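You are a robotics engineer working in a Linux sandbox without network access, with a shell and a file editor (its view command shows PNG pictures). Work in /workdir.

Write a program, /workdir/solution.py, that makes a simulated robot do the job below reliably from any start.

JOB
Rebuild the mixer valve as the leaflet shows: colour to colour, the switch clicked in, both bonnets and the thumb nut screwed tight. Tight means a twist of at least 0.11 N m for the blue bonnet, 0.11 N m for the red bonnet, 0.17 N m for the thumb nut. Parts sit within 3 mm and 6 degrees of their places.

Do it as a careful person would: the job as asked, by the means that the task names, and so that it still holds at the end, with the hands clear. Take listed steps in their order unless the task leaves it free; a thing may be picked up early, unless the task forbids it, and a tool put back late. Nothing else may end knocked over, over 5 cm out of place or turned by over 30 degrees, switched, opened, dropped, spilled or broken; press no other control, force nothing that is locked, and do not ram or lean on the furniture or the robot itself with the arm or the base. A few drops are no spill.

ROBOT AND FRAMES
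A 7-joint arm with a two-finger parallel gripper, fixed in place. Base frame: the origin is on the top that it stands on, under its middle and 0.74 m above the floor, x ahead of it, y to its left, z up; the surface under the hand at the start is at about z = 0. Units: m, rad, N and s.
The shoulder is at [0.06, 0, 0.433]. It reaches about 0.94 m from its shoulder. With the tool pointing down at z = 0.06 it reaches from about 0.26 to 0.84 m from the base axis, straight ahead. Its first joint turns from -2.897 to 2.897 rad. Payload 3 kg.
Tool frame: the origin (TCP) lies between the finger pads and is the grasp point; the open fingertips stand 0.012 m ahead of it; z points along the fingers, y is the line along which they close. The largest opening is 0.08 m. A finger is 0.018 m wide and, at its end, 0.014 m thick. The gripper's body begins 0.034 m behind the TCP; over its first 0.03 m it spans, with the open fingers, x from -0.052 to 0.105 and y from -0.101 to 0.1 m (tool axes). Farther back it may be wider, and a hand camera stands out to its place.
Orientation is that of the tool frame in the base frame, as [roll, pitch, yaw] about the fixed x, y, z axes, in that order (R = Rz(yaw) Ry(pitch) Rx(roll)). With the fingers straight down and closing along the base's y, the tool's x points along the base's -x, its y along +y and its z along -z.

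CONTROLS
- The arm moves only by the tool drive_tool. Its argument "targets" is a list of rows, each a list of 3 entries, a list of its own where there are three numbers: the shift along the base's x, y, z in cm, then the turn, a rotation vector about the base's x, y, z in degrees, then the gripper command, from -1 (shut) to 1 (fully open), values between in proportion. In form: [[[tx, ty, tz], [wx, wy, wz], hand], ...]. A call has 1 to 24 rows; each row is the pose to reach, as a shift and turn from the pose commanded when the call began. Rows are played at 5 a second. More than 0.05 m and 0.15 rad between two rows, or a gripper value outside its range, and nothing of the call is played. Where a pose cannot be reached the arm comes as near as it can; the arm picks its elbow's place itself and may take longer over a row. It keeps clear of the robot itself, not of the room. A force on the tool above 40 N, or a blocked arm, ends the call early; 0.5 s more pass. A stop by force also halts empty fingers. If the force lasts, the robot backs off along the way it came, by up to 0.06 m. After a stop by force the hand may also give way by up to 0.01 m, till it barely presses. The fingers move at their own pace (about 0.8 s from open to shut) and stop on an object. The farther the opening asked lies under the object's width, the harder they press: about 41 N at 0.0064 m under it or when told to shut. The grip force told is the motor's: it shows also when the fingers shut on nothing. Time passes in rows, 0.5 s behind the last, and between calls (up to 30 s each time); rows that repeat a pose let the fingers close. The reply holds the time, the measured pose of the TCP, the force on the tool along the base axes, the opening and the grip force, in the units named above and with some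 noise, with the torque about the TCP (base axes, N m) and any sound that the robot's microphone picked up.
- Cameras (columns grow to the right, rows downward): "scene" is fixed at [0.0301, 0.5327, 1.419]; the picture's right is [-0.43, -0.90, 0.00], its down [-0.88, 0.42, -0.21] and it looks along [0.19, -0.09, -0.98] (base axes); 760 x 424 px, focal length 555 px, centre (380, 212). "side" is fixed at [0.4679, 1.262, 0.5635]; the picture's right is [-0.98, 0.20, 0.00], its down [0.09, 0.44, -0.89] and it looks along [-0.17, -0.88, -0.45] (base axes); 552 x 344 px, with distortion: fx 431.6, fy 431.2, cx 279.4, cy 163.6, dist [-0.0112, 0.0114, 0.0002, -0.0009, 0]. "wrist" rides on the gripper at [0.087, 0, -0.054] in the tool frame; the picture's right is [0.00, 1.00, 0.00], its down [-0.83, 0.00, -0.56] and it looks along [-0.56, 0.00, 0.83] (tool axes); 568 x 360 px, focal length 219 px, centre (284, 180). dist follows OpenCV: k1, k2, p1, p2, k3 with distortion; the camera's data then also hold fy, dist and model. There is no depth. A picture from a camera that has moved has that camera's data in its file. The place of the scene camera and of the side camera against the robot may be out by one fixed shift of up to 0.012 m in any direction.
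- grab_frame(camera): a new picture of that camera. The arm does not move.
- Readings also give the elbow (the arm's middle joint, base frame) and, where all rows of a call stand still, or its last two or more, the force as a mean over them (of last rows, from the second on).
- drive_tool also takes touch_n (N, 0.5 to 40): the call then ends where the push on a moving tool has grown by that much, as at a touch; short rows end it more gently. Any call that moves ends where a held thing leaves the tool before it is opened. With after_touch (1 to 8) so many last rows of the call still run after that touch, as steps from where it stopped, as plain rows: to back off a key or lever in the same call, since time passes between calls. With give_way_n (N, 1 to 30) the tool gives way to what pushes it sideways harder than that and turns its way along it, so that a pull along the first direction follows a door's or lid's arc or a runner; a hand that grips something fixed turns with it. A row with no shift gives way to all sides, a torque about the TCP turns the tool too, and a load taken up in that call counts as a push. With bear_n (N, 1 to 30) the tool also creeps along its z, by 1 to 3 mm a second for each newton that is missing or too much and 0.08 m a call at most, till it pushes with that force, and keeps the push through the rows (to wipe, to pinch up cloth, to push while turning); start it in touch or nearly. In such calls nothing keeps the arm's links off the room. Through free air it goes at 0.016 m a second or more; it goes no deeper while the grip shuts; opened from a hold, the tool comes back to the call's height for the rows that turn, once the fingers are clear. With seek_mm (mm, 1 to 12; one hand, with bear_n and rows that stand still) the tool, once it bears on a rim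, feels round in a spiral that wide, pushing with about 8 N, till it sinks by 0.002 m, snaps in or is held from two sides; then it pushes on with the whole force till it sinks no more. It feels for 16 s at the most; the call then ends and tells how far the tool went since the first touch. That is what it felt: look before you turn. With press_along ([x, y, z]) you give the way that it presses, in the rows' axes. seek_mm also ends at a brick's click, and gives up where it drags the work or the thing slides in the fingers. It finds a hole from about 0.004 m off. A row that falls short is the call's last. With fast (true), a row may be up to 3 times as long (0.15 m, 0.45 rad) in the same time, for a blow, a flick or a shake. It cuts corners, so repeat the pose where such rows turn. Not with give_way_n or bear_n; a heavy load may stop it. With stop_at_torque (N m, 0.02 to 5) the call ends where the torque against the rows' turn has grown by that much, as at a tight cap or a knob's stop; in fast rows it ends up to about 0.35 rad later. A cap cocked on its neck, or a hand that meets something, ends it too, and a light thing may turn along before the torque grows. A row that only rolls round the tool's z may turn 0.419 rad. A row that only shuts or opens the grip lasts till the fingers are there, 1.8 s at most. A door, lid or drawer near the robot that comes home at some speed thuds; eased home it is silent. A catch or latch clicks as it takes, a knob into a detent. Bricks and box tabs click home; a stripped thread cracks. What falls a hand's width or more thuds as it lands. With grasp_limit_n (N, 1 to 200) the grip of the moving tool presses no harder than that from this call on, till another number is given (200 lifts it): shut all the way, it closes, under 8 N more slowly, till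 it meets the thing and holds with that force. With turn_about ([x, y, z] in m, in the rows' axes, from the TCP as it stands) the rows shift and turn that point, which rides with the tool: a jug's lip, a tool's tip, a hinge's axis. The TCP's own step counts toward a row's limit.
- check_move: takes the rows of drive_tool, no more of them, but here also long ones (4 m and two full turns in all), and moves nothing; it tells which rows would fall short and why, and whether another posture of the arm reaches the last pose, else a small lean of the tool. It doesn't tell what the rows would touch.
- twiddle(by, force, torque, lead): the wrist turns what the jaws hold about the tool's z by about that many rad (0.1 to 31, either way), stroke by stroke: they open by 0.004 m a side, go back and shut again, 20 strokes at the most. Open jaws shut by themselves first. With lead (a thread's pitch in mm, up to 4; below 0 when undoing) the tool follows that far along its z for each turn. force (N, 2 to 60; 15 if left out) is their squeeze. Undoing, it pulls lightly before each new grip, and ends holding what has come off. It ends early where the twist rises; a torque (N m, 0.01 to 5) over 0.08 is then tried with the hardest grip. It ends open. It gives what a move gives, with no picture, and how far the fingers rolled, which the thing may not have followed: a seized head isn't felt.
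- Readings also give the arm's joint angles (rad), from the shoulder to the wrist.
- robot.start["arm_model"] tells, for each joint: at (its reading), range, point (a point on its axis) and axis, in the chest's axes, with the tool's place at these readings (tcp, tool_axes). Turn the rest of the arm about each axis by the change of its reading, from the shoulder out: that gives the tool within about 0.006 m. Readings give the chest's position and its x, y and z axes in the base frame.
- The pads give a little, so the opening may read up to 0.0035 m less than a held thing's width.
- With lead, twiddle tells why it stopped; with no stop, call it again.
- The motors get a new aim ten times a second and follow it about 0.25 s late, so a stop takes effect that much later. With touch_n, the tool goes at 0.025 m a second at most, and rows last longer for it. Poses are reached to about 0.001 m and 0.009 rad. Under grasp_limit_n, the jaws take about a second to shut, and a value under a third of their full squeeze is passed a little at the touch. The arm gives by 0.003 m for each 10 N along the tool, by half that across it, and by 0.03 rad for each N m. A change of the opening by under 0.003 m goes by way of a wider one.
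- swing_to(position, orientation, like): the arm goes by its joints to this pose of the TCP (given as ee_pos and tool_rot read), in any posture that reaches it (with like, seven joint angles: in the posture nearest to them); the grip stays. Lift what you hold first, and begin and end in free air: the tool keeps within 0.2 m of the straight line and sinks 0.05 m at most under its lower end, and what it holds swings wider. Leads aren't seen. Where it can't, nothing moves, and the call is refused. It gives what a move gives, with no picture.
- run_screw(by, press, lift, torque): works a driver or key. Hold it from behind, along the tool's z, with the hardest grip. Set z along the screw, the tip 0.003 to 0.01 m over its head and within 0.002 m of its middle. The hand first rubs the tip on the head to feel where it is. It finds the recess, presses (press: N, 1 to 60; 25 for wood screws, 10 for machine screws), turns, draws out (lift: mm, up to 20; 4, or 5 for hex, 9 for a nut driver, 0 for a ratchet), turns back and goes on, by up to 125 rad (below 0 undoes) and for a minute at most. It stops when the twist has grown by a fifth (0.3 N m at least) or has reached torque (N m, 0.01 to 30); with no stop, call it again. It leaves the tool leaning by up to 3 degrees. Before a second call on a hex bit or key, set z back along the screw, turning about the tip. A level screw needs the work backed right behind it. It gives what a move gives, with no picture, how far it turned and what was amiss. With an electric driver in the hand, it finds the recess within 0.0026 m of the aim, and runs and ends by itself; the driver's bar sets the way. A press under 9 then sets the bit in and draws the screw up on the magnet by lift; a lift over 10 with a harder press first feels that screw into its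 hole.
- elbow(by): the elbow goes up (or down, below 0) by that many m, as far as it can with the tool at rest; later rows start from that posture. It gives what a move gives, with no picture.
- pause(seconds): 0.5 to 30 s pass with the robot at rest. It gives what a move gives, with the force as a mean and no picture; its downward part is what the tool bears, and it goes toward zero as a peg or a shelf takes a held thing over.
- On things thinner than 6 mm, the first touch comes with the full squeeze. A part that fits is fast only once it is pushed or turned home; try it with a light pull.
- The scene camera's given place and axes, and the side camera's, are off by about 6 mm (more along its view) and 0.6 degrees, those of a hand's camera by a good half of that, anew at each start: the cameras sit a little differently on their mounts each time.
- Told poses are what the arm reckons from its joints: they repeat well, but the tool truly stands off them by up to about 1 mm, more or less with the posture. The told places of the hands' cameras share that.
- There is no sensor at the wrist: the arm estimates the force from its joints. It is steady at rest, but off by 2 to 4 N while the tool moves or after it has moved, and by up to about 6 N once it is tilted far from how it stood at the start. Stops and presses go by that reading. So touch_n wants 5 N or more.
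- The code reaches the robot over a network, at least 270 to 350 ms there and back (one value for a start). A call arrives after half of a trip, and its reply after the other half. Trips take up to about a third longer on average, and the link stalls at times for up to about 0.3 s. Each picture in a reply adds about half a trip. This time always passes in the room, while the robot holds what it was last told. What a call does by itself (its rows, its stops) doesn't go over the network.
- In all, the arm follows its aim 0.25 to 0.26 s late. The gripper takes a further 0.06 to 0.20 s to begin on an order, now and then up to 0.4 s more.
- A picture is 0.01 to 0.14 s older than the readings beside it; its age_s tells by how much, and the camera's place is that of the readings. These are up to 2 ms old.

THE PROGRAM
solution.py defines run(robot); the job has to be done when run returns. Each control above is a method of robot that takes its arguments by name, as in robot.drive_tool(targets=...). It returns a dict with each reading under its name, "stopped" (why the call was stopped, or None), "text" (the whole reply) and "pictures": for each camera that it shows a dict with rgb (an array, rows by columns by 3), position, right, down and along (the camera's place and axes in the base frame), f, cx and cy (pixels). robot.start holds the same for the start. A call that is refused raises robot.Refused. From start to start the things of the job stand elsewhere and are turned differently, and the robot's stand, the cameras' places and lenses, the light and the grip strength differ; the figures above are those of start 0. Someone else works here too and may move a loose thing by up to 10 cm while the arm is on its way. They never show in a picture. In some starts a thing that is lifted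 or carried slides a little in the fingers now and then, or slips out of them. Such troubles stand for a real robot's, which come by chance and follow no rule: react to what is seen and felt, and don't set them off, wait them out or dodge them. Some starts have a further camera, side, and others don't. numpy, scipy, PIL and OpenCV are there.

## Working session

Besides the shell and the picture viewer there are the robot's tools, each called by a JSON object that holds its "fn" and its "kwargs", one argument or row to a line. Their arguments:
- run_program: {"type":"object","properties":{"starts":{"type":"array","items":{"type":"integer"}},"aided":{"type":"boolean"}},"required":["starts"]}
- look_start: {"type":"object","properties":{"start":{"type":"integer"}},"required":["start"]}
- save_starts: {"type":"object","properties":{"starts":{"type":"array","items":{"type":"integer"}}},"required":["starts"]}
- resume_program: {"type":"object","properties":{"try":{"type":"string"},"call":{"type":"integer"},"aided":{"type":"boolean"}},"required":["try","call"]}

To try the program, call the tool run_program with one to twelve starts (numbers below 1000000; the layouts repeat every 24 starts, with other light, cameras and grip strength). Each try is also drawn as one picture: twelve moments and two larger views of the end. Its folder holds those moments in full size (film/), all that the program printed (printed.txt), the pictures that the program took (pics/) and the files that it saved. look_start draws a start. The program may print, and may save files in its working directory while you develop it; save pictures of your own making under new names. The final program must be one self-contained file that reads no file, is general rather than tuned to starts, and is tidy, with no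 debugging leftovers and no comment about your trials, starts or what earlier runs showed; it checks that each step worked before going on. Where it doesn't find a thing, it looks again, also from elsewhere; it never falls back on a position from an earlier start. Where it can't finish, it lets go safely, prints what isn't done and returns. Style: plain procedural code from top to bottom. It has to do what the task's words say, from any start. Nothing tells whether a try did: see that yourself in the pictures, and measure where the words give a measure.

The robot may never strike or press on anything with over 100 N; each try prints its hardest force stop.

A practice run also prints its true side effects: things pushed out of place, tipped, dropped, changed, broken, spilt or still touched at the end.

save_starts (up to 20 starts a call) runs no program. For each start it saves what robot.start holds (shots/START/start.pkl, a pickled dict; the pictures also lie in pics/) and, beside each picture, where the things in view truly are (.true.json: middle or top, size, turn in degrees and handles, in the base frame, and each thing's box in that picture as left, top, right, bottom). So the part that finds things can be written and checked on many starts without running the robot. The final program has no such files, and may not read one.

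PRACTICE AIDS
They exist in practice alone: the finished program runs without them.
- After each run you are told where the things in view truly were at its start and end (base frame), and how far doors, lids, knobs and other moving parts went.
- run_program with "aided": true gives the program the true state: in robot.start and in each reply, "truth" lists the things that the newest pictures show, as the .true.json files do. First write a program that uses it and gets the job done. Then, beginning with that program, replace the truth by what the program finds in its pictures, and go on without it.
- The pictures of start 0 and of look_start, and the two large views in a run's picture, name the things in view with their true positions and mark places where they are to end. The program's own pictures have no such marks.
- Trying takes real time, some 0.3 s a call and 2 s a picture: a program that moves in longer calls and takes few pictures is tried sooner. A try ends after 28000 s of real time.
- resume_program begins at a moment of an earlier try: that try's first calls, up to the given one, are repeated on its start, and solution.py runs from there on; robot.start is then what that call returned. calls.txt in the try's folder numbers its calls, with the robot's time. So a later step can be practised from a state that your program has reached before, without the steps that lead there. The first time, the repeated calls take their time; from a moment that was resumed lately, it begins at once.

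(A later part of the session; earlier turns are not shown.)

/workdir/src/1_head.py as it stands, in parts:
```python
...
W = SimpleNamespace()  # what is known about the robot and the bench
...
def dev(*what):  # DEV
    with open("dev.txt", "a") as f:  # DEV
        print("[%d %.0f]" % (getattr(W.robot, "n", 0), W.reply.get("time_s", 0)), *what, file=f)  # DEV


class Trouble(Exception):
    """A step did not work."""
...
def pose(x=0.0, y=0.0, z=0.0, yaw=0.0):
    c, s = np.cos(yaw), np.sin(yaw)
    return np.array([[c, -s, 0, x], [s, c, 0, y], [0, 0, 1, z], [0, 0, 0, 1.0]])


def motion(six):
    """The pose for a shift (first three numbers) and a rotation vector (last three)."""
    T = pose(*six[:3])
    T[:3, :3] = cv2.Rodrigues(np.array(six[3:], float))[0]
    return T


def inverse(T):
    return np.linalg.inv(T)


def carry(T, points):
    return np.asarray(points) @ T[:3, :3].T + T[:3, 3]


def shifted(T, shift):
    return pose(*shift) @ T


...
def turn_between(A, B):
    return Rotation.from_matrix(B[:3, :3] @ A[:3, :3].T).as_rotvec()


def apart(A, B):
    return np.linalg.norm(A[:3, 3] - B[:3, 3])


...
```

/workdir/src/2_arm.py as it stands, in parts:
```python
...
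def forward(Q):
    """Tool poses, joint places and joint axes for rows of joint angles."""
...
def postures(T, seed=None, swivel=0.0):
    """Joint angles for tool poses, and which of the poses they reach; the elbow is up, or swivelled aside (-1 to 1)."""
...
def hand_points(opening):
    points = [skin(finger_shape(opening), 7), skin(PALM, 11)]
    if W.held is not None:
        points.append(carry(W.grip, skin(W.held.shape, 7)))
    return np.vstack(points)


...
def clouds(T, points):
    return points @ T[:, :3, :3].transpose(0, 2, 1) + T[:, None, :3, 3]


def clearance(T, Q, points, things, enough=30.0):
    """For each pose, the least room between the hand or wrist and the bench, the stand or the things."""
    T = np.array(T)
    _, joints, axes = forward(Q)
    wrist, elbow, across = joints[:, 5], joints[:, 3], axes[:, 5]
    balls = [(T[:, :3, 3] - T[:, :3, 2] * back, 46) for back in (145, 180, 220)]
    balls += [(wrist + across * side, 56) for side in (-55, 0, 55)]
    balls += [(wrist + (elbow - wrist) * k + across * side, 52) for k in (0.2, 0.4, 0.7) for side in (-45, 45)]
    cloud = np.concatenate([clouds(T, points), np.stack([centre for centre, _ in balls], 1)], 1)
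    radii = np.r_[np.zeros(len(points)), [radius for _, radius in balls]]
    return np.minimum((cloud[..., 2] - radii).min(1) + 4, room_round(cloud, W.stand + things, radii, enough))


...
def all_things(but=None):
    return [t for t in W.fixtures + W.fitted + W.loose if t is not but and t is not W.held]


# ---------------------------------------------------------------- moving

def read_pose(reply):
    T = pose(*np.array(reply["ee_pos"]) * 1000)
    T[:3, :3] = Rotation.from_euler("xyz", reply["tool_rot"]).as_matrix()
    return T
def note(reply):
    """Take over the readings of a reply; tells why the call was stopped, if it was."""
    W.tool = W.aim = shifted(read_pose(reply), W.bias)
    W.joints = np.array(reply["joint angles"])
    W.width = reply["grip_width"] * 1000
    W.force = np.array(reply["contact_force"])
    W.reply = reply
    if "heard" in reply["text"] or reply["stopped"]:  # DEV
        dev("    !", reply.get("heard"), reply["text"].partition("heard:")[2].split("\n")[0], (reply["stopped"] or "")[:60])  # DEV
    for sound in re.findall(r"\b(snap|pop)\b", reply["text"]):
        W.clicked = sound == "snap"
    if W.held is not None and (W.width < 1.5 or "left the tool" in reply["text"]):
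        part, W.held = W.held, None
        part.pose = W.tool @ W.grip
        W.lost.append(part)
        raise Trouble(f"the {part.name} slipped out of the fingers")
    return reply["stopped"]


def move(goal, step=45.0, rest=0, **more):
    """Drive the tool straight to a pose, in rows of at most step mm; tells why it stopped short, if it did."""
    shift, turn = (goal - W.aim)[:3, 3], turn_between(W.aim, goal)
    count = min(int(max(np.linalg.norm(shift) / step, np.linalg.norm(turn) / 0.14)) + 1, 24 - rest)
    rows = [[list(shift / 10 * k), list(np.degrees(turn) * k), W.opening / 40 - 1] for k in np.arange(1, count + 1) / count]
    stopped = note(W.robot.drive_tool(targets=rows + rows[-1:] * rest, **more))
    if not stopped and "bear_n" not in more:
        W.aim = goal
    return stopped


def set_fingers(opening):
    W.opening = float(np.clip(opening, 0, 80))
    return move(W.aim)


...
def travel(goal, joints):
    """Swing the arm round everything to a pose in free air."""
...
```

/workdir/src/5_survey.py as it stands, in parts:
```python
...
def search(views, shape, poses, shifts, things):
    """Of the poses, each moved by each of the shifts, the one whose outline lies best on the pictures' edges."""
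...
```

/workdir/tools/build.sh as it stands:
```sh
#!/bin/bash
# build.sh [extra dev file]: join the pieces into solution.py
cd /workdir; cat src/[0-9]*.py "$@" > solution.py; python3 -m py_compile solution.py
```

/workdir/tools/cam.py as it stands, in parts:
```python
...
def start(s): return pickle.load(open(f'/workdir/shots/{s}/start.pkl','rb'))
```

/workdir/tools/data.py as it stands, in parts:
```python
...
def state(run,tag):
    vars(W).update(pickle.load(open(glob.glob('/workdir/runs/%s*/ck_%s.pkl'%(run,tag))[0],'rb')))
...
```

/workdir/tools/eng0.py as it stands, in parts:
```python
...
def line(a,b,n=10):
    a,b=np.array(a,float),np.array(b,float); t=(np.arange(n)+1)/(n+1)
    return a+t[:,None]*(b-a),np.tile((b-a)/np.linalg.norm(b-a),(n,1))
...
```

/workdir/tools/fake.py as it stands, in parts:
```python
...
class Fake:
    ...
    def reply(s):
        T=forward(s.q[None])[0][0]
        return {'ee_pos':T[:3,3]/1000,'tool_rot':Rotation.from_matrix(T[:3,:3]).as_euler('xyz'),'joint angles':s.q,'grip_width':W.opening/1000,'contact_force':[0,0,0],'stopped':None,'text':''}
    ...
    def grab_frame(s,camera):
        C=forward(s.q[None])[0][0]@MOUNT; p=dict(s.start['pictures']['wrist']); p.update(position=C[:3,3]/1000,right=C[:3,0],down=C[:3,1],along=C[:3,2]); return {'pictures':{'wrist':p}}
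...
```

View /workdir/tmp/a.png

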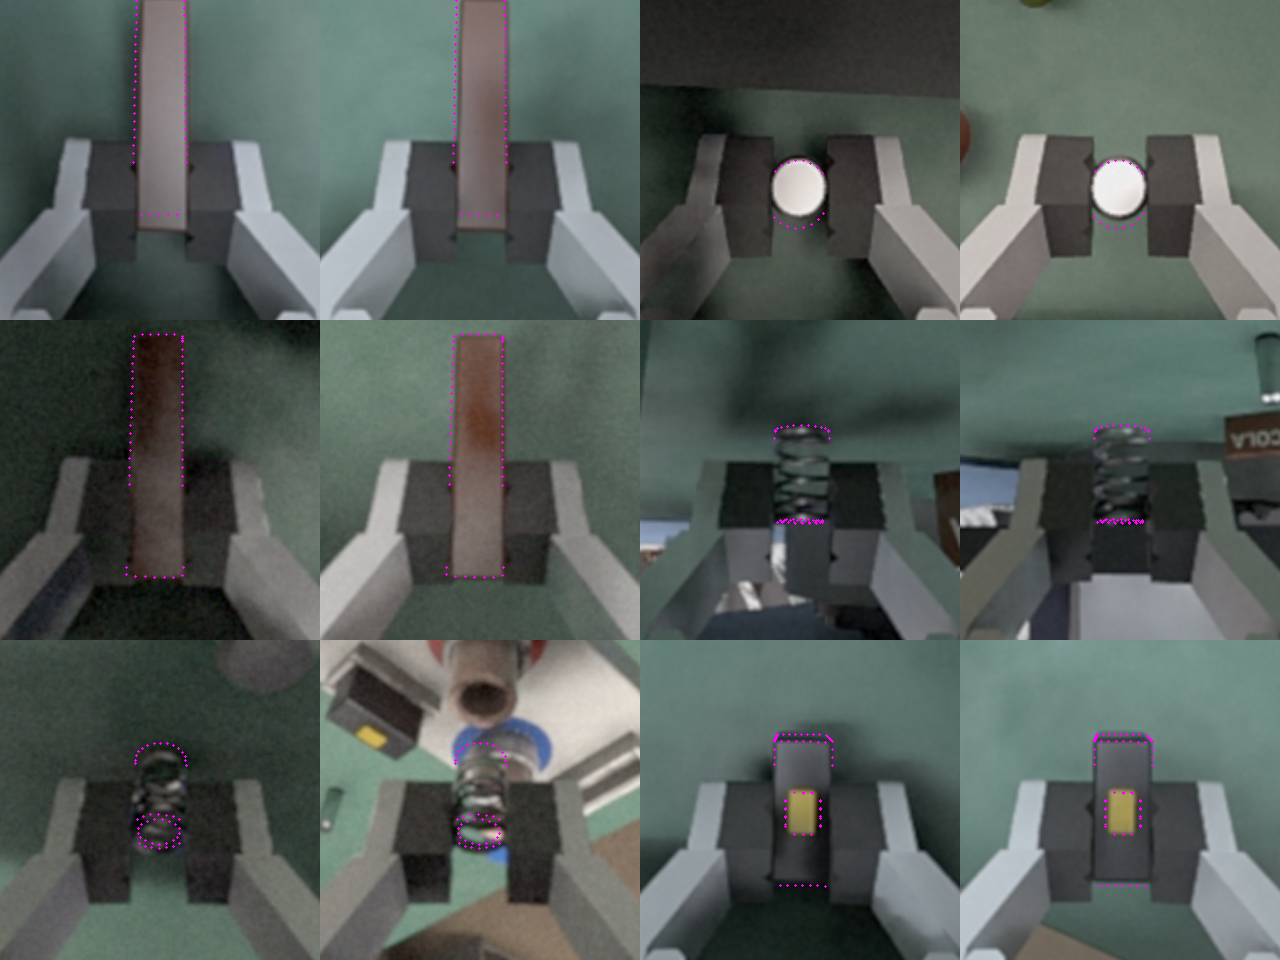

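```bash
cd /workdir; sed -n '1,22p' runs/021_start2/dev.txt | cut -c1-220; sed -n '30,40p' runs/021_start2/calls.txt; ls runs/021_start2/film; grep -h twiddle runs/021_start*/dev.txt | awk '{print $1,$2,$4}' | head -0; for s in 1 4 5; do grep -h twiddle runs/021_start$s/dev.txt | sed 's/\(down [0-9.-]*\).*rolled/\1/' | cut -c1-90 | tr '\n' ';'; echo; done
```

```text
[14 23] valve [500.1  122.05  89.9 ] -179.88 [-2.55 -1.27  1.82  0.08 -0.76 -0.22] [-3.68 -0.71  2.87  0.48 -0.25  0.23] 0.7122700222396936
[30 50] survey 15 [] (4.2, 'core')
[30 50] missing []
[30 50] clear red coil
[31 82] TROUBLE no clear way for the arm
[32 86] clear red coil
[36 98]   there red coil [ 0.47 -0.32 -0.22] match 0.66 doubt 13.3
[38 104]     ! None  stopped in row 6: the arm was blocked (forearm on something 
[38 104] TROUBLE the red coil is not free for the fingers
[48 126]   found red coil [-0.34  0.64  0.56] 2.1626052674162444
[48 126] clear red coil
[52 141]   there red coil [ 0.03 -0.13 -0.21] match 0.63 doubt 12.3
[55 146]   between [-0.64  0.27  0.74] z -1.60 match 0.61
[56 148]   shut 29.4 28.2 [-0.2 -2.5 -3.1]
[57 148]   in hand [-0.11  0.28 -0.06] match 0.62 foot [-22.38   0.28  20.12] axis [81.88 -0.02] | free [-22.48   0.01  19.62] [82.79  0.89]
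[61 155]   in hand [-0.35  0.13  0.07] match 0.64 foot [-22.73   0.41  20.18] axis [81.89 -0.06] | free [-22.29   0.46  19.92] [81.81 -0.39]
[63 160]   down False [ 0.55 -0.35 -1.72] [-0.5  1.1  0.3]
[65 164] == STEP 0 switch
[65 164] restage switch [(7.9, 7.5, array([ 0.09,  0.42,  0.29,  2.77, -1.03,  0.49,  0.24]), array([-0.15, -0.37, -0.91]))]
[68 170]   there switch [-0.13  0.44 -0.02] match 0.51 doubt 23.7
[71 175]   between [-0.29 -0.19  0.34] z -0.18 match 0.39
[72 176]   shut 11.4 28.0 [-1.5 -1.5  1.9]
30 50.0 s grab_frame
31 81.6 s drive_tool
32 85.9 s drive_tool
33 93.2 s drive_tool
34 96.0 s swing_to
35 98.5 s swing_to
36 98.8 s grab_frame
37 101.5 s drive_tool
38 103.7 s drive_tool
39 106.5 s drive_tool
40 110.0 s swing_to
00_0s.png
01_34s.png
02_93s.png
03_144s.png
04_205s.png
05_285s.png
06_351s.png
07_538s.png
08_787s.png
09_1041s.png
10_1223s.png
11_1387s.png
[229 391]   twiddle False [-0.07 -0.41] down 1.02: 2.496', 'strokes: 2'];[232 433]   twiddle False [-0.14 -0.11] down 4.53: 10.001', 'strokes: 5'];[235 472]   twiddle True [-0.19  0.1 ] down 6.36: 6.091', 'strokes: 5', 'stopped: the twis;[261 516]   twiddle False [0.51 0.31] down 0.83: 2.496', 'strokes: 2'];[264 558]   twiddle False [ 0.26 -0.01] down 2.73: 10.001', 'strokes: 5'];[267 596]   twiddle True [ 0.74 -0.  ] down 4.62: 5.882', 'strokes: 4', 'stopped: the twis;[472 925]   twiddle False [-0.55 -0.38] down 0.34: 2.496', 'strokes: 2'];[475 967]   twiddle False [ 0.54 -1.41] down 2.36: 10.001', 'strokes: 5'];[478 1009]   twiddle False [-0.09 -1.46] down 2.87: 10.001', 'strokes: 5'];[481 1051]   twiddle False [-0.03 -1.1 ] down 4.55: 10.001', 'strokes: 5'];[484 1100]   twiddle True [ 0.68 -0.85] down 5.51: 7.592', 'strokes: 5', 'stopped: the twi;
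[260 461]   twiddle False [0.74 0.41] down 0.44: 2.496', 'strokes: 2'];[263 504]   twiddle False [-0.24  0.21] down 2.70: 10.001', 'strokes: 5'];[266 542]   twiddle True [-0.2 -0.1] down 4.69: 6.196', 'strokes: 5', 'stopped: the twist ;[296 597]   twiddle False [-1.21  2.07] down 0.93: 2.496', 'strokes: 2'];[299 639]   twiddle False [0.17 0.54] down 3.54: 10.001', 'strokes: 4'];[302 675]   twiddle True [0.17 0.25] down 4.65: 5.986', 'strokes: 4', 'stopped: the twist ;[479 966]   twiddle False [ 0.43 -0.66] down 0.21: 2.496', 'strokes: 2'];[482 1010]   twiddle False [ 0.55 -1.19] down 2.11: 10.001', 'strokes: 5'];[485 1052]   twiddle False [ 0.7  -0.94] down 3.05: 10.001', 'strokes: 4'];[488 1102]   twiddle False [ 0.34 -0.92] down 4.57: 10.001', 'strokes: 5'];[491 1140]   twiddle True [ 0.65 -0.94] down 5.41: 5.271', 'strokes: 5', 'stopped: the twi;
[264 474]   twiddle False [-0.99  0.62] down 0.94: 2.496', 'strokes: 2'];[267 525]   twiddle False [-0.08  0.27] down 4.24: 10.001', 'strokes: 5'];[270 563]   twiddle True [-0.02  0.48] down 6.79: 6.266', 'strokes: 5', 'stopped: the twis;[297 611]   twiddle False [-1.17 -0.74] down 1.07: 2.496', 'strokes: 2'];[300 653]   twiddle False [-0.42 -1.09] down 3.47: 10.001', 'strokes: 5'];[303 692]   twiddle True [-0.33 -0.71] down 5.64: 6.021', 'strokes: 5', 'stopped: the twis;[525 1069]   twiddle False [-0.16  1.01] down 0.47: 2.496', 'strokes: 3'];[528 1111]   twiddle False [-0.05  0.83] down 2.36: 10.001', 'strokes: 5'];[531 1152]   twiddle False [-0.27  0.57] down 4.82: 10.001', 'strokes: 4'];[534 1194]   twiddle False [-0.37  0.43] down 5.82: 10.001', 'strokes: 4'];[537 1232]   twiddle True [-0.18  0.01] down 6.80: 5.341', 'strokes: 4', 'stopped: the twi;
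```

```bash
cd /workdir; cat > dev/peek.py <<'E'
def run(robot):
    print(robot.start["text"][-900:])
    robot.grab_frame(camera="scene")
E
cp solution.py tmp/sol_021.py; tools/build.sh dev/peek.py
```

```text
(no output)
```

{"fn": "resume_program", "kwargs": {
  "try": "021_start2",
  "call": 38
}}

```text
start 2: the program ran to its end; ended at 104 s after 1 calls; force stops 0; side effects: valve tube red is still touched; picture: runs/022_start2/film.png
truly, at the start (base frame, m): ceramic sleeve middle [0.678, 0.286, 0.015], turned 156.0 degrees; white piston middle [0.669, 0.249, 0.009], turned -141.0 degrees; flow spring middle [0.715, 0.267, 0.009], turned 156.0 degrees; steel core middle [0.606, 0.325, 0.015], turned 142.0 degrees; brass tube middle [0.795, 0.257, 0.019], turned -168.0 degrees; blue coil middle [0.649, 0.134, 0.016], turned -163.0 degrees; ceramic sleeve middle [0.295, 0.164, 0.015], turned -168.0 degrees; white piston middle [0.203, 0.187, 0.009], turned -161.0 degrees; flow spring middle [0.146, 0.286, 0.009], turned -153.0 degrees; steel core middle [0.307, 0.219, 0.015], turned -157.0 degrees; brass tube middle [0.203, 0.236, 0.019], turned -151.0 degrees; red coil middle [0.447, 0.189, 0.016], turned 164.0 degrees; steel yoke middle [0.756, 0.122, 0.009], turned 169.0 degrees; cola tile middle [0.298, 0.019, 0.014], turned 149.0 degrees; blue bonnet middle [0.594, 0.267, 0.02], turned -165.0 degrees; red bonnet middle [0.487, 0.338, 0.02], turned -173.0 degrees
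truly, at the end (base frame, m): ceramic sleeve middle [0.678, 0.286, 0.015], turned 156.0 degrees; white piston middle [0.669, 0.249, 0.009], turned -141.0 degrees; steel core middle [0.606, 0.325, 0.015], turned 142.0 degrees; brass tube middle [0.795, 0.257, 0.019], turned -168.0 degrees; blue coil middle [0.649, 0.134, 0.016], turned -163.0 degrees; ceramic sleeve middle [0.295, 0.164, 0.015], turned -168.0 degrees; white piston middle [0.203, 0.187, 0.009], turned -161.0 degrees; flow spring middle [0.146, 0.286, 0.009], turned -153.0 degrees; steel core middle [0.307, 0.219, 0.015], turned -157.0 degrees; brass tube middle [0.204, 0.236, 0.019], turned -151.0 degrees; red coil middle [0.447, 0.189, 0.016], turned 164.0 degrees; steel yoke middle [0.756, 0.122, 0.009], turned 169.0 degrees; cola tile middle [0.298, 0.019, 0.014], turned 149.0 degrees; blue bonnet middle [0.594, 0.267, 0.02], turned -165.0 degrees; red bonnet middle [0.487, 0.338, 0.02], turned -173.0 degrees; thumb nut middle [0.875, 0.154, 0.007], turned 164.0 degrees
time_s: 103.7
ee_pos: [0.4402, 0.1942, 0.0318]
tool_rot: [3.006, -0.894, -0.339]
contact_force: [0.6, -0.8, -0.8]
ft_torque: [0.01, -0.07, 0.06]
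grip_width: 0.04
grip_force: 0.1
joint angles: [1.909, 1.375, -0.686, 2.461, 0.651, -0.143, -1.798]
elbow: [0.0021, 0.321, 0.432]
joints allow a turn about the tool's z of: [4.538, -3.491]
the forearm leant on something, up to 43 N
chest position: [0.0001, -0.0, 0.4332]
chest axes: [[1.0, 0.0, 0.0001], [0.0, 1.0, 0.0001], [-0.0001, -0.0001, 1.0]]
hardest press of base, trunk or arm so far: 42 N
stops so far: 1
stopped in row 6: the arm was blocked (forearm on something outside); the commanded pose is now the measured one
```

View /workdir/runs/022_start2/film.png

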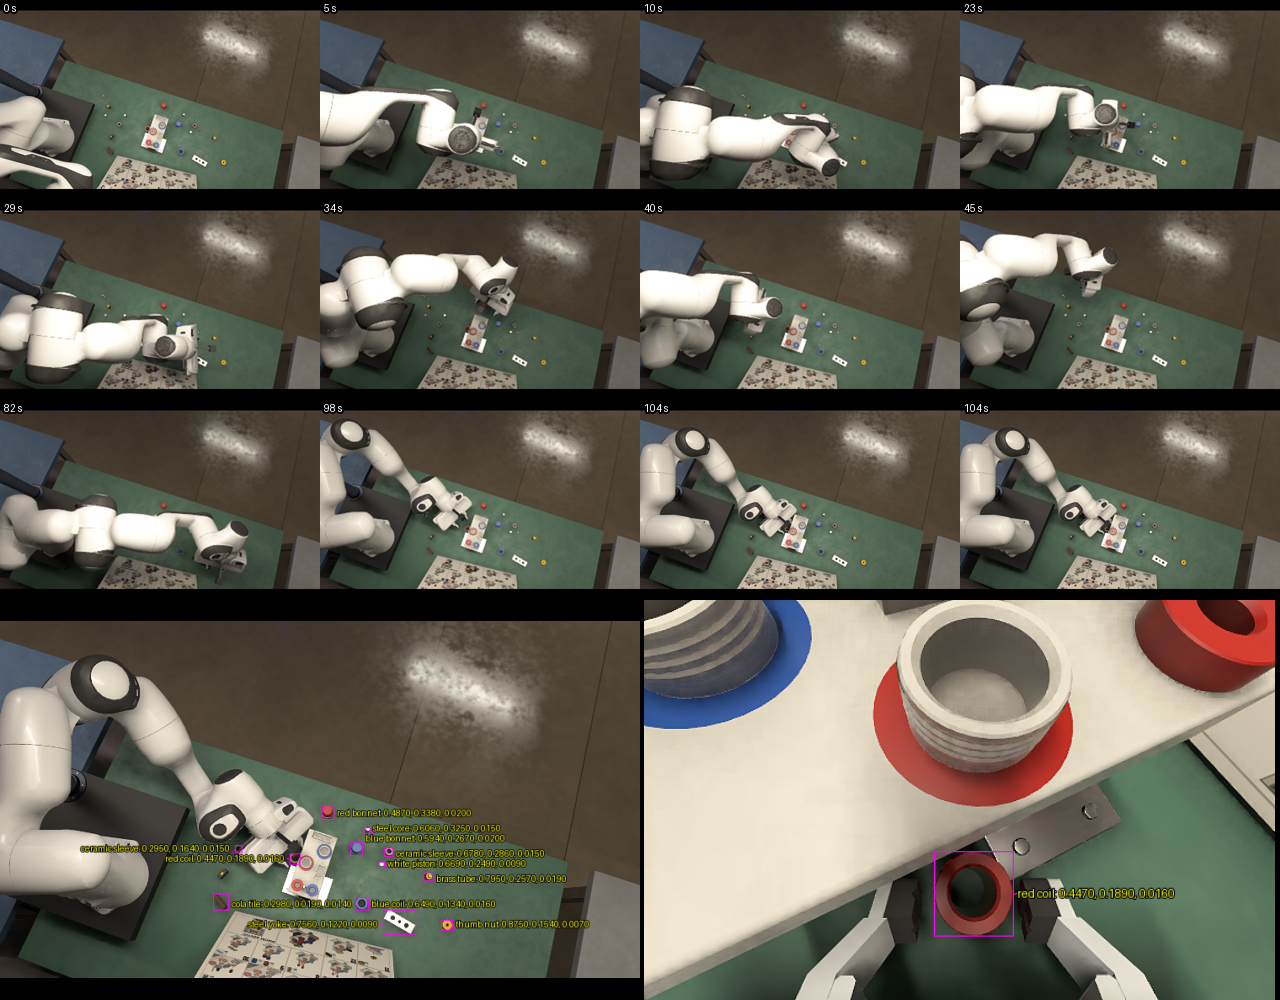

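```bash
cd /workdir; tools/build.sh; cat > /tmp/v.py <<'E'
import sys; sys.path.insert(0,'/workdir/tools')
from data import *
state('021_start2','s')
q=np.array([[1.909, 1.375, -0.686, 2.461, 0.651, -0.143, -1.798]])
T,J,A=forward(q); print(T[0]); print(J[0]); print(A[0])
wrist,elbow,across=J[0,5],J[0,3],A[0,5]
top=np.array([203,236,38.])
f=A[0,4]; d=top-wrist
print('along across',d@across,'along forearm',d@f,'third',d@np.cross(across,f))
print(W.joint_points,W.joint_axes,W.joint_zero,W.joint_range)
print([ (p.name,p.pose[:3,3]) for p in W.loose if p.name=='tube'])
print(clearance(T,q,hand_points(40),[p for p in W.loose if p.name=='tube']))
E
python3 /tmp/v.py
```

```text
[[  0.59  -0.43   0.68 440.03]
 [ -0.21  -0.9   -0.38 194.58]
 [  0.78   0.08  -0.62  31.72]
 [  0.     0.     0.     1.  ]]
[[ 60.1    0.   433.2 ]
 [ 60.1    0.   433.2 ]
 [-42.77 292.48 494.68]
 [  2.43 321.5  432.03]
 [250.12 201.02 152.01]
 [250.12 201.02 152.01]
 [371.69 232.95  93.83]]
[[ 0.    0.    1.  ]
 [-0.94 -0.33  0.  ]
 [-0.33  0.93  0.19]
 [-0.77 -0.14 -0.62]
 [ 0.6  -0.5  -0.63]
 [-0.48  0.41 -0.78]
 [ 0.68 -0.38 -0.62]]
along across 125.47529511808217 along forearm 26.12273958540536 third 4.030832588673174
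[[  60.1    0.   433.2]
 [  60.1    0.   433.2]
 [ -58.    12.9  726.1]
 [  11.   -21.6  755.4]
 [ 332.3 -137.9  561.7]
 [ 332.3 -137.9  561.7]
 [ 416.1 -164.6  454.7]] [[ 0.    0.    1.  ]
 [ 0.11  0.99  0.  ]
 [-0.37  0.04  0.93]
 [ 0.4   0.91  0.12]
 [ 0.71 -0.23 -0.66]
 [ 0.3   0.95 -0.  ]
 [-0.   -0.   -1.  ]] [-0.11 -0.39 -0.33  2.67 -0.16  0.85 -0.31] [[-2.8   2.8 ]
 [-1.67  1.67]
 [-2.8   2.8 ]
 [ 0.52  2.98]
 [-2.8   2.8 ]
 [-0.52  3.06]
 [-3.59  2.02]]
[('tube', array([795.59, 257.71,   0.12])), ('tube', array([202.03, 235.9 ,   0.37]))]
[9.41]
```

```bash
cd /workdir; cat > tools/stats.py <<'E'
import re,glob,sys,numpy as np,collections
np.set_printoptions(precision=2,suppress=True,linewidth=200)
END={'switch':0,'sleeve':0,'core':0,'tube':8,'coil':8,'yoke':28,'tile':0,'piston':22,'spring':21,'bonnet':10,'nut':52}
def vec(l,k=0): return np.array(re.findall(r'\[([-\d. e+]*)\]',l[l.index(']')+1:])[k].split(),float)
R=collections.defaultdict(list)
for f in sorted(sum((glob.glob('/workdir/runs/%s*/dev.txt'%r) for r in sys.argv[1:]),[])):
    cur={}
    for l in open(f):
        if ' between ' in l: cur={'z':float(re.search(r' z (\S+)',l).group(1)),'lower':[],'seek':[],'hand':[]}
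        elif ' in hand ' in l and cur: cur['hand'].append(vec(l,1))
        elif '  valve ' in l and cur and not cur['lower']: cur['valve']=vec(l)
        elif '  lower ' in l and cur: cur['lower'].append(vec(l))
        elif '  seek ' in l and cur: cur['seek'].append(vec(l))
        elif '  seat ' in l and cur and cur['lower']:
            cur['seat']=vec(l); cur['match']=float(l.split()[-1]); R[l.split('seat ')[1].split(' [')[0].split()[-1]].append(cur); cur={}
for k,L in R.items():
    a=np.array([(c['z'],c['hand'][-1][2]-c['hand'][0][2],c['valve'][2],c['lower'][-1][2]-END[k],c['lower'][-1][2]-END[k]+c['hand'][0][2]*0+c['hand'][-1][2]-c['hand'][0][2]+c['valve'][2]-c['z']) for c in L])
    print('%-7s n=%d seeks %d | z,dslide,valve z,touch,raw touch'%(k,len(L),sum(len(c['seek'])>0 for c in L)),a.mean(0),a.std(0))
    s=np.array([c['seat'] for c in L]); print('     seat',s.mean(0),s.std(0),'match',np.sort([c['match'] for c in L])[[0,len(L)//2]], [c['seek'][0][:2] for c in L if c['seek']])
E
python3 tools/stats.py 021
```

```text
Traceback (most recent call last):
  File "/workdir/tools/stats.py", line 9, in <module>
    if ' between ' in l: cur={'z':float(re.search(r' z (\S+)',l).group(1)),'lower':[],'seek':[],'hand':[]}
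                                        ^^^^^^^^^^^^^^^^^^^^^^^^^^^^^^
AttributeError: 'NoneType' object has no attribute 'group'
```

```bash
cd /workdir; sed -i "s/if ' between ' in l/if '  between ' in l/" tools/stats.py; python3 tools/stats.py 021
```

```text
switch  n=5 seeks 1 | z,dslide,valve z,touch,raw touch [-1.09 -0.09 -0.61  2.74  3.13] [0.32 0.2  0.31 0.28 0.3 ]
     seat [ 0.17 -0.11 -0.72  0.25  4.22  0.21] [0.13 0.21 0.2  1.01 1.13 0.32] match [0.46 0.61] [array([-2.04,  0.03])]
sleeve  n=10 seeks 1 | z,dslide,valve z,touch,raw touch [-0.62  0.22 -0.07 -0.73  0.04] [0.38 0.27 0.16 0.4  0.45]
     seat [-0.06 -0.19 -0.83 -0.18  0.22  0.  ] [0.11 0.3  0.47 1.01 0.94 0.  ] match [0.51 0.72] [array([-0.24,  0.81])]
piston  n=10 seeks 0 | z,dslide,valve z,touch,raw touch [-0.76 -0.05 -0.24 -0.47  0.02] [0.53 0.16 0.21 0.47 0.69]
     seat [ 0.05 -0.05 -0.68  0.24  0.26  0.  ] [0.08 0.07 0.57 0.34 0.4  0.  ] match [0.33 0.88] []
spring  n=10 seeks 1 | z,dslide,valve z,touch,raw touch [-0.37  0.36 -0.04  0.02  0.7 ] [0.35 1.38 0.18 1.45 0.57]
     seat [-0.16 -0.02 -1.06  0.24 -0.71  0.  ] [0.17 0.16 0.46 0.61 1.61 0.  ] match [0.49 0.72] [array([ 1.66, -2.42])]
bonnet  n=10 seeks 1 | z,dslide,valve z,touch,raw touch [ 0.26 -0.26 -0.17  0.04 -0.65] [0.74 0.5  0.27 0.93 0.24]
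     seat [ 0.05  0.01 -0.54 -1.46 -1.04  0.  ] [0.36 0.56 0.85 2.18 2.21 0.  ] match [0.39 0.57] [array([ 0.6 , -0.02])]
core    n=10 seeks 3 | z,dslide,valve z,touch,raw touch [-0.12 -0.01 -0.11 -0.12 -0.12] [0.7  0.21 0.3  0.84 0.34]
     seat [-0.1  -0.15 -1.22 -0.34  0.37  0.  ] [0.27 0.22 0.4  1.62 2.17 0.  ] match [0.51 0.71] [array([-0.79, -1.86]), array([-1.41, -1.96]), array([ 1.14, -0.48])]
tube    n=10 seeks 0 | z,dslide,valve z,touch,raw touch [-0.61  0.17 -0.14 -0.45  0.18] [0.53 0.33 0.32 0.85 0.43]
     seat [ 0.09 -0.09 -1.24 -0.97  0.75  0.  ] [0.37 0.41 1.2  1.94 3.09 0.  ] match [0.51 0.62] []
coil    n=10 seeks 0 | z,dslide,valve z,touch,raw touch [-0.86  0.18 -0.29 -0.56  0.19] [0.5  0.49 0.37 0.4  0.48]
     seat [-0.04 -0.11 -0.74  0.1   0.07  0.  ] [0.23 0.2  0.33 1.3  1.6  0.  ] match [0.53 0.73] []
yoke    n=5 seeks 0 | z,dslide,valve z,touch,raw touch [-0.71  0.03 -0.38 -0.08  0.28] [0.59 0.11 0.16 0.33 0.47]
     seat [-0.17  0.33 -0.72 -0.32 -0.16 -0.41] [0.71 0.32 0.47 0.63 1.02 0.35] match [0.5  0.69] []
nut     n=5 seeks 0 | z,dslide,valve z,touch,raw touch [-0.56 -0.03 -0.43 -0.92 -0.82] [0.64 0.36 0.51 0.54 0.38]
     seat [-0.27 -0.05 -0.66  1.5  -0.99  0.  ] [0.2  0.16 0.47 0.38 1.91 0.  ] match [0.54 0.75] []
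tile    n=5 seeks 5 | z,dslide,valve z,touch,raw touch [-1.42  0.14  0.17 -1.35  0.38] [0.51 0.47 0.11 0.34 0.77]
     seat [ 0.   -0.1  -0.47 -0.7  -0.07  0.13] [0.17 0.77 0.7  1.88 1.18 0.91] match [0.52 0.68] [array([-2.17,  0.69]), array([-0.92,  0.44]), array([-2.95,  0.92]), array([-2.16, -0.54]), array([-1.32,  0.01])]
```

```bash
cd /workdir; python3 - <<'E'
p='src/2_arm.py'; s=open(p).read()
s=s.replace('''    balls += [(wrist + across * side, 56) for side in (-55, 0, 55)]
    balls += [(wrist + (elbow - wrist) * k + across * side, 52) for k in (0.2, 0.4, 0.7) for side in (-45, 45)]
''','''    balls += [(wrist + across * side, 62) for side in (-35, 30, 90)]
    balls += [(wrist + (elbow - wrist) * k + across * side, 62) for k, side in ((0.2, 80), (0.2, 0), (0.4, 55), (0.4, 0), (0.7, 0))]
''')
a=s.index("def move(goal"); b=s.index("def set_fingers")
s=s[:a]+'''def line(start, goal, step):
    """Poses on the straight way to a goal, at most step mm apart."""
    shift, turn = (goal - start)[:3, 3], turn_between(start, goal)
    count = int(max(np.linalg.norm(shift) / step, np.linalg.norm(turn) / 0.125)) + 1
    path = np.array([motion(np.r_[0, 0, 0, turn * k / count]) @ start for k in range(1, count + 1)])
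    path[:, :3, 3] = np.linspace(start[:3, 3], goal[:3, 3], count + 1)[1:]
    return list(path)


def follow(path, **more):
    """Drive the tool through poses, one a row; tells why it stopped short, if it did."""
    for poses in (path[k:k + 24] for k in range(0, len(path), 24)):
        rows = [[list((T - W.aim)[:3, 3] / 10), list(np.degrees(turn_between(W.aim, T))), W.opening / 40 - 1] for T in poses]
        if stopped := note(W.robot.drive_tool(targets=rows, **more)):
            return stopped
        if "bear_n" not in more:
            W.aim = poses[-1]
    return None


def move(goal, step=15.0, rest=0, **more):
    return follow(line(W.aim, goal, step) + [goal] * rest, **more)


'''+s[b:]
s+='''
def low_way(start, joints, goal, goal_joints):
    """Poses that take the held part from start to goal no higher than it must go to clear everything, or None."""
    count = int(max(apart(start, goal) / 20, np.abs(goal_joints - joints).max() / 0.11)) + 2
    Q = np.linspace(joints, goal_joints, count)
    T = forward(Q)[0]
    T[:, :3, 3] += np.linspace((start - T[0])[:3, 3], (goal - T[-1])[:3, 3], count)
    points, things = hand_points(W.width), all_things()
    ends = clearance([start, goal], Q[[0, -1]], points, things)
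    needed = np.minimum(14, np.minimum(ends[0] + 3 * np.arange(count), ends[1] + 3 * np.arange(count)[::-1]) - 1)
    T[1:-1, 2, 3] += CARRY - clouds(T[1:-1] @ W.grip, W.held.hull)[..., 2].min(1)
    for _ in range(30):
        z = T[:, 2, 3]
        T[:, 2, 3] = np.minimum(np.maximum.accumulate(z), np.maximum.accumulate(z[::-1])[::-1])
        Q, reached = postures(T, Q)
        blocked = clearance(T, Q, points, things) < needed
        if not blocked.any():
            break
        T[blocked, 2, 3] += 10
    z = np.pad(T[:, 2, 3], 1, "edge")
    T[:, 2, 3] = np.max([z[:-2], z[1:-1], z[2:]], 0)
    Q, reached = postures(T, Q)
    if reached.all() and (clearance(T, Q, points, things) >= needed - 2).all():
        return [start, *T, goal]
    return None


def carry_to(goal, joints):
    """Lift the held part and take it to a pose in free air, low and gently so that a fall would be a small one."""
    start = shifted(W.aim, W.way_out)
    corners = low_way(start, postures([start], W.joints)[0][0], goal, joints)
    dev("  carry", corners and np.array(corners)[:, 2, 3].round())
    path = line(W.aim, start, 15)
    for T in corners or []:
        if apart(path[-1], T) > 6 or np.linalg.norm(turn_between(path[-1], T)) > 0.04 or T is goal:
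            path += line(path[-1], T, 26)
    W.way_out = np.zeros(3)
    if stopped := follow(path):
        raise Trouble(f"the arm stopped on its way: {stopped}")
    if corners is None or apart(W.tool, goal) > 4:
        travel(goal, joints)


'''
s=s.replace("# ---------------------------------------------------------------- moving\n","# ---------------------------------------------------------------- moving\n\nCARRY = 50.0  # a carried part's foot stays this far over the bench, above any other part\n\n")
s=s.replace('''        dev("    !", reply.get("heard"), reply["text"].partition("heard:")[2].split("\\n")[0], (reply["stopped"] or "")[:60])  # DEV
    for sound in re.findall(r"\\b(snap|pop)\\b", reply["text"]):
''','''        dev("    !", reply.get("heard"), (reply["stopped"] or "")[:60])  # DEV
    for sound in re.findall("snap|pop", str(reply.get("heard"))):
''')
s=s.replace('''        W.lost.append(part)
        raise''','''        W.lost.append(part)
        dev("  slip at", carry(inverse(W.valve.pose), part.pose[:3, 3]), "after %.1f s" % (reply["time_s"] - W.taken_at))
        raise''')
open(p,'w').write(s.rstrip("\n")+"\n\n\n")
E
grep -n "move(" src/*.py | grep -v "def move" | grep -v ", [0-9]" 
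```

```text
src/2_arm.py:173:    return move(W.aim)
src/5_survey.py:171:            wanted.remove(part.name)
src/8_fit.py:70:            move(W.aim, rest=3, bear_n=8, seek_mm=4)
```

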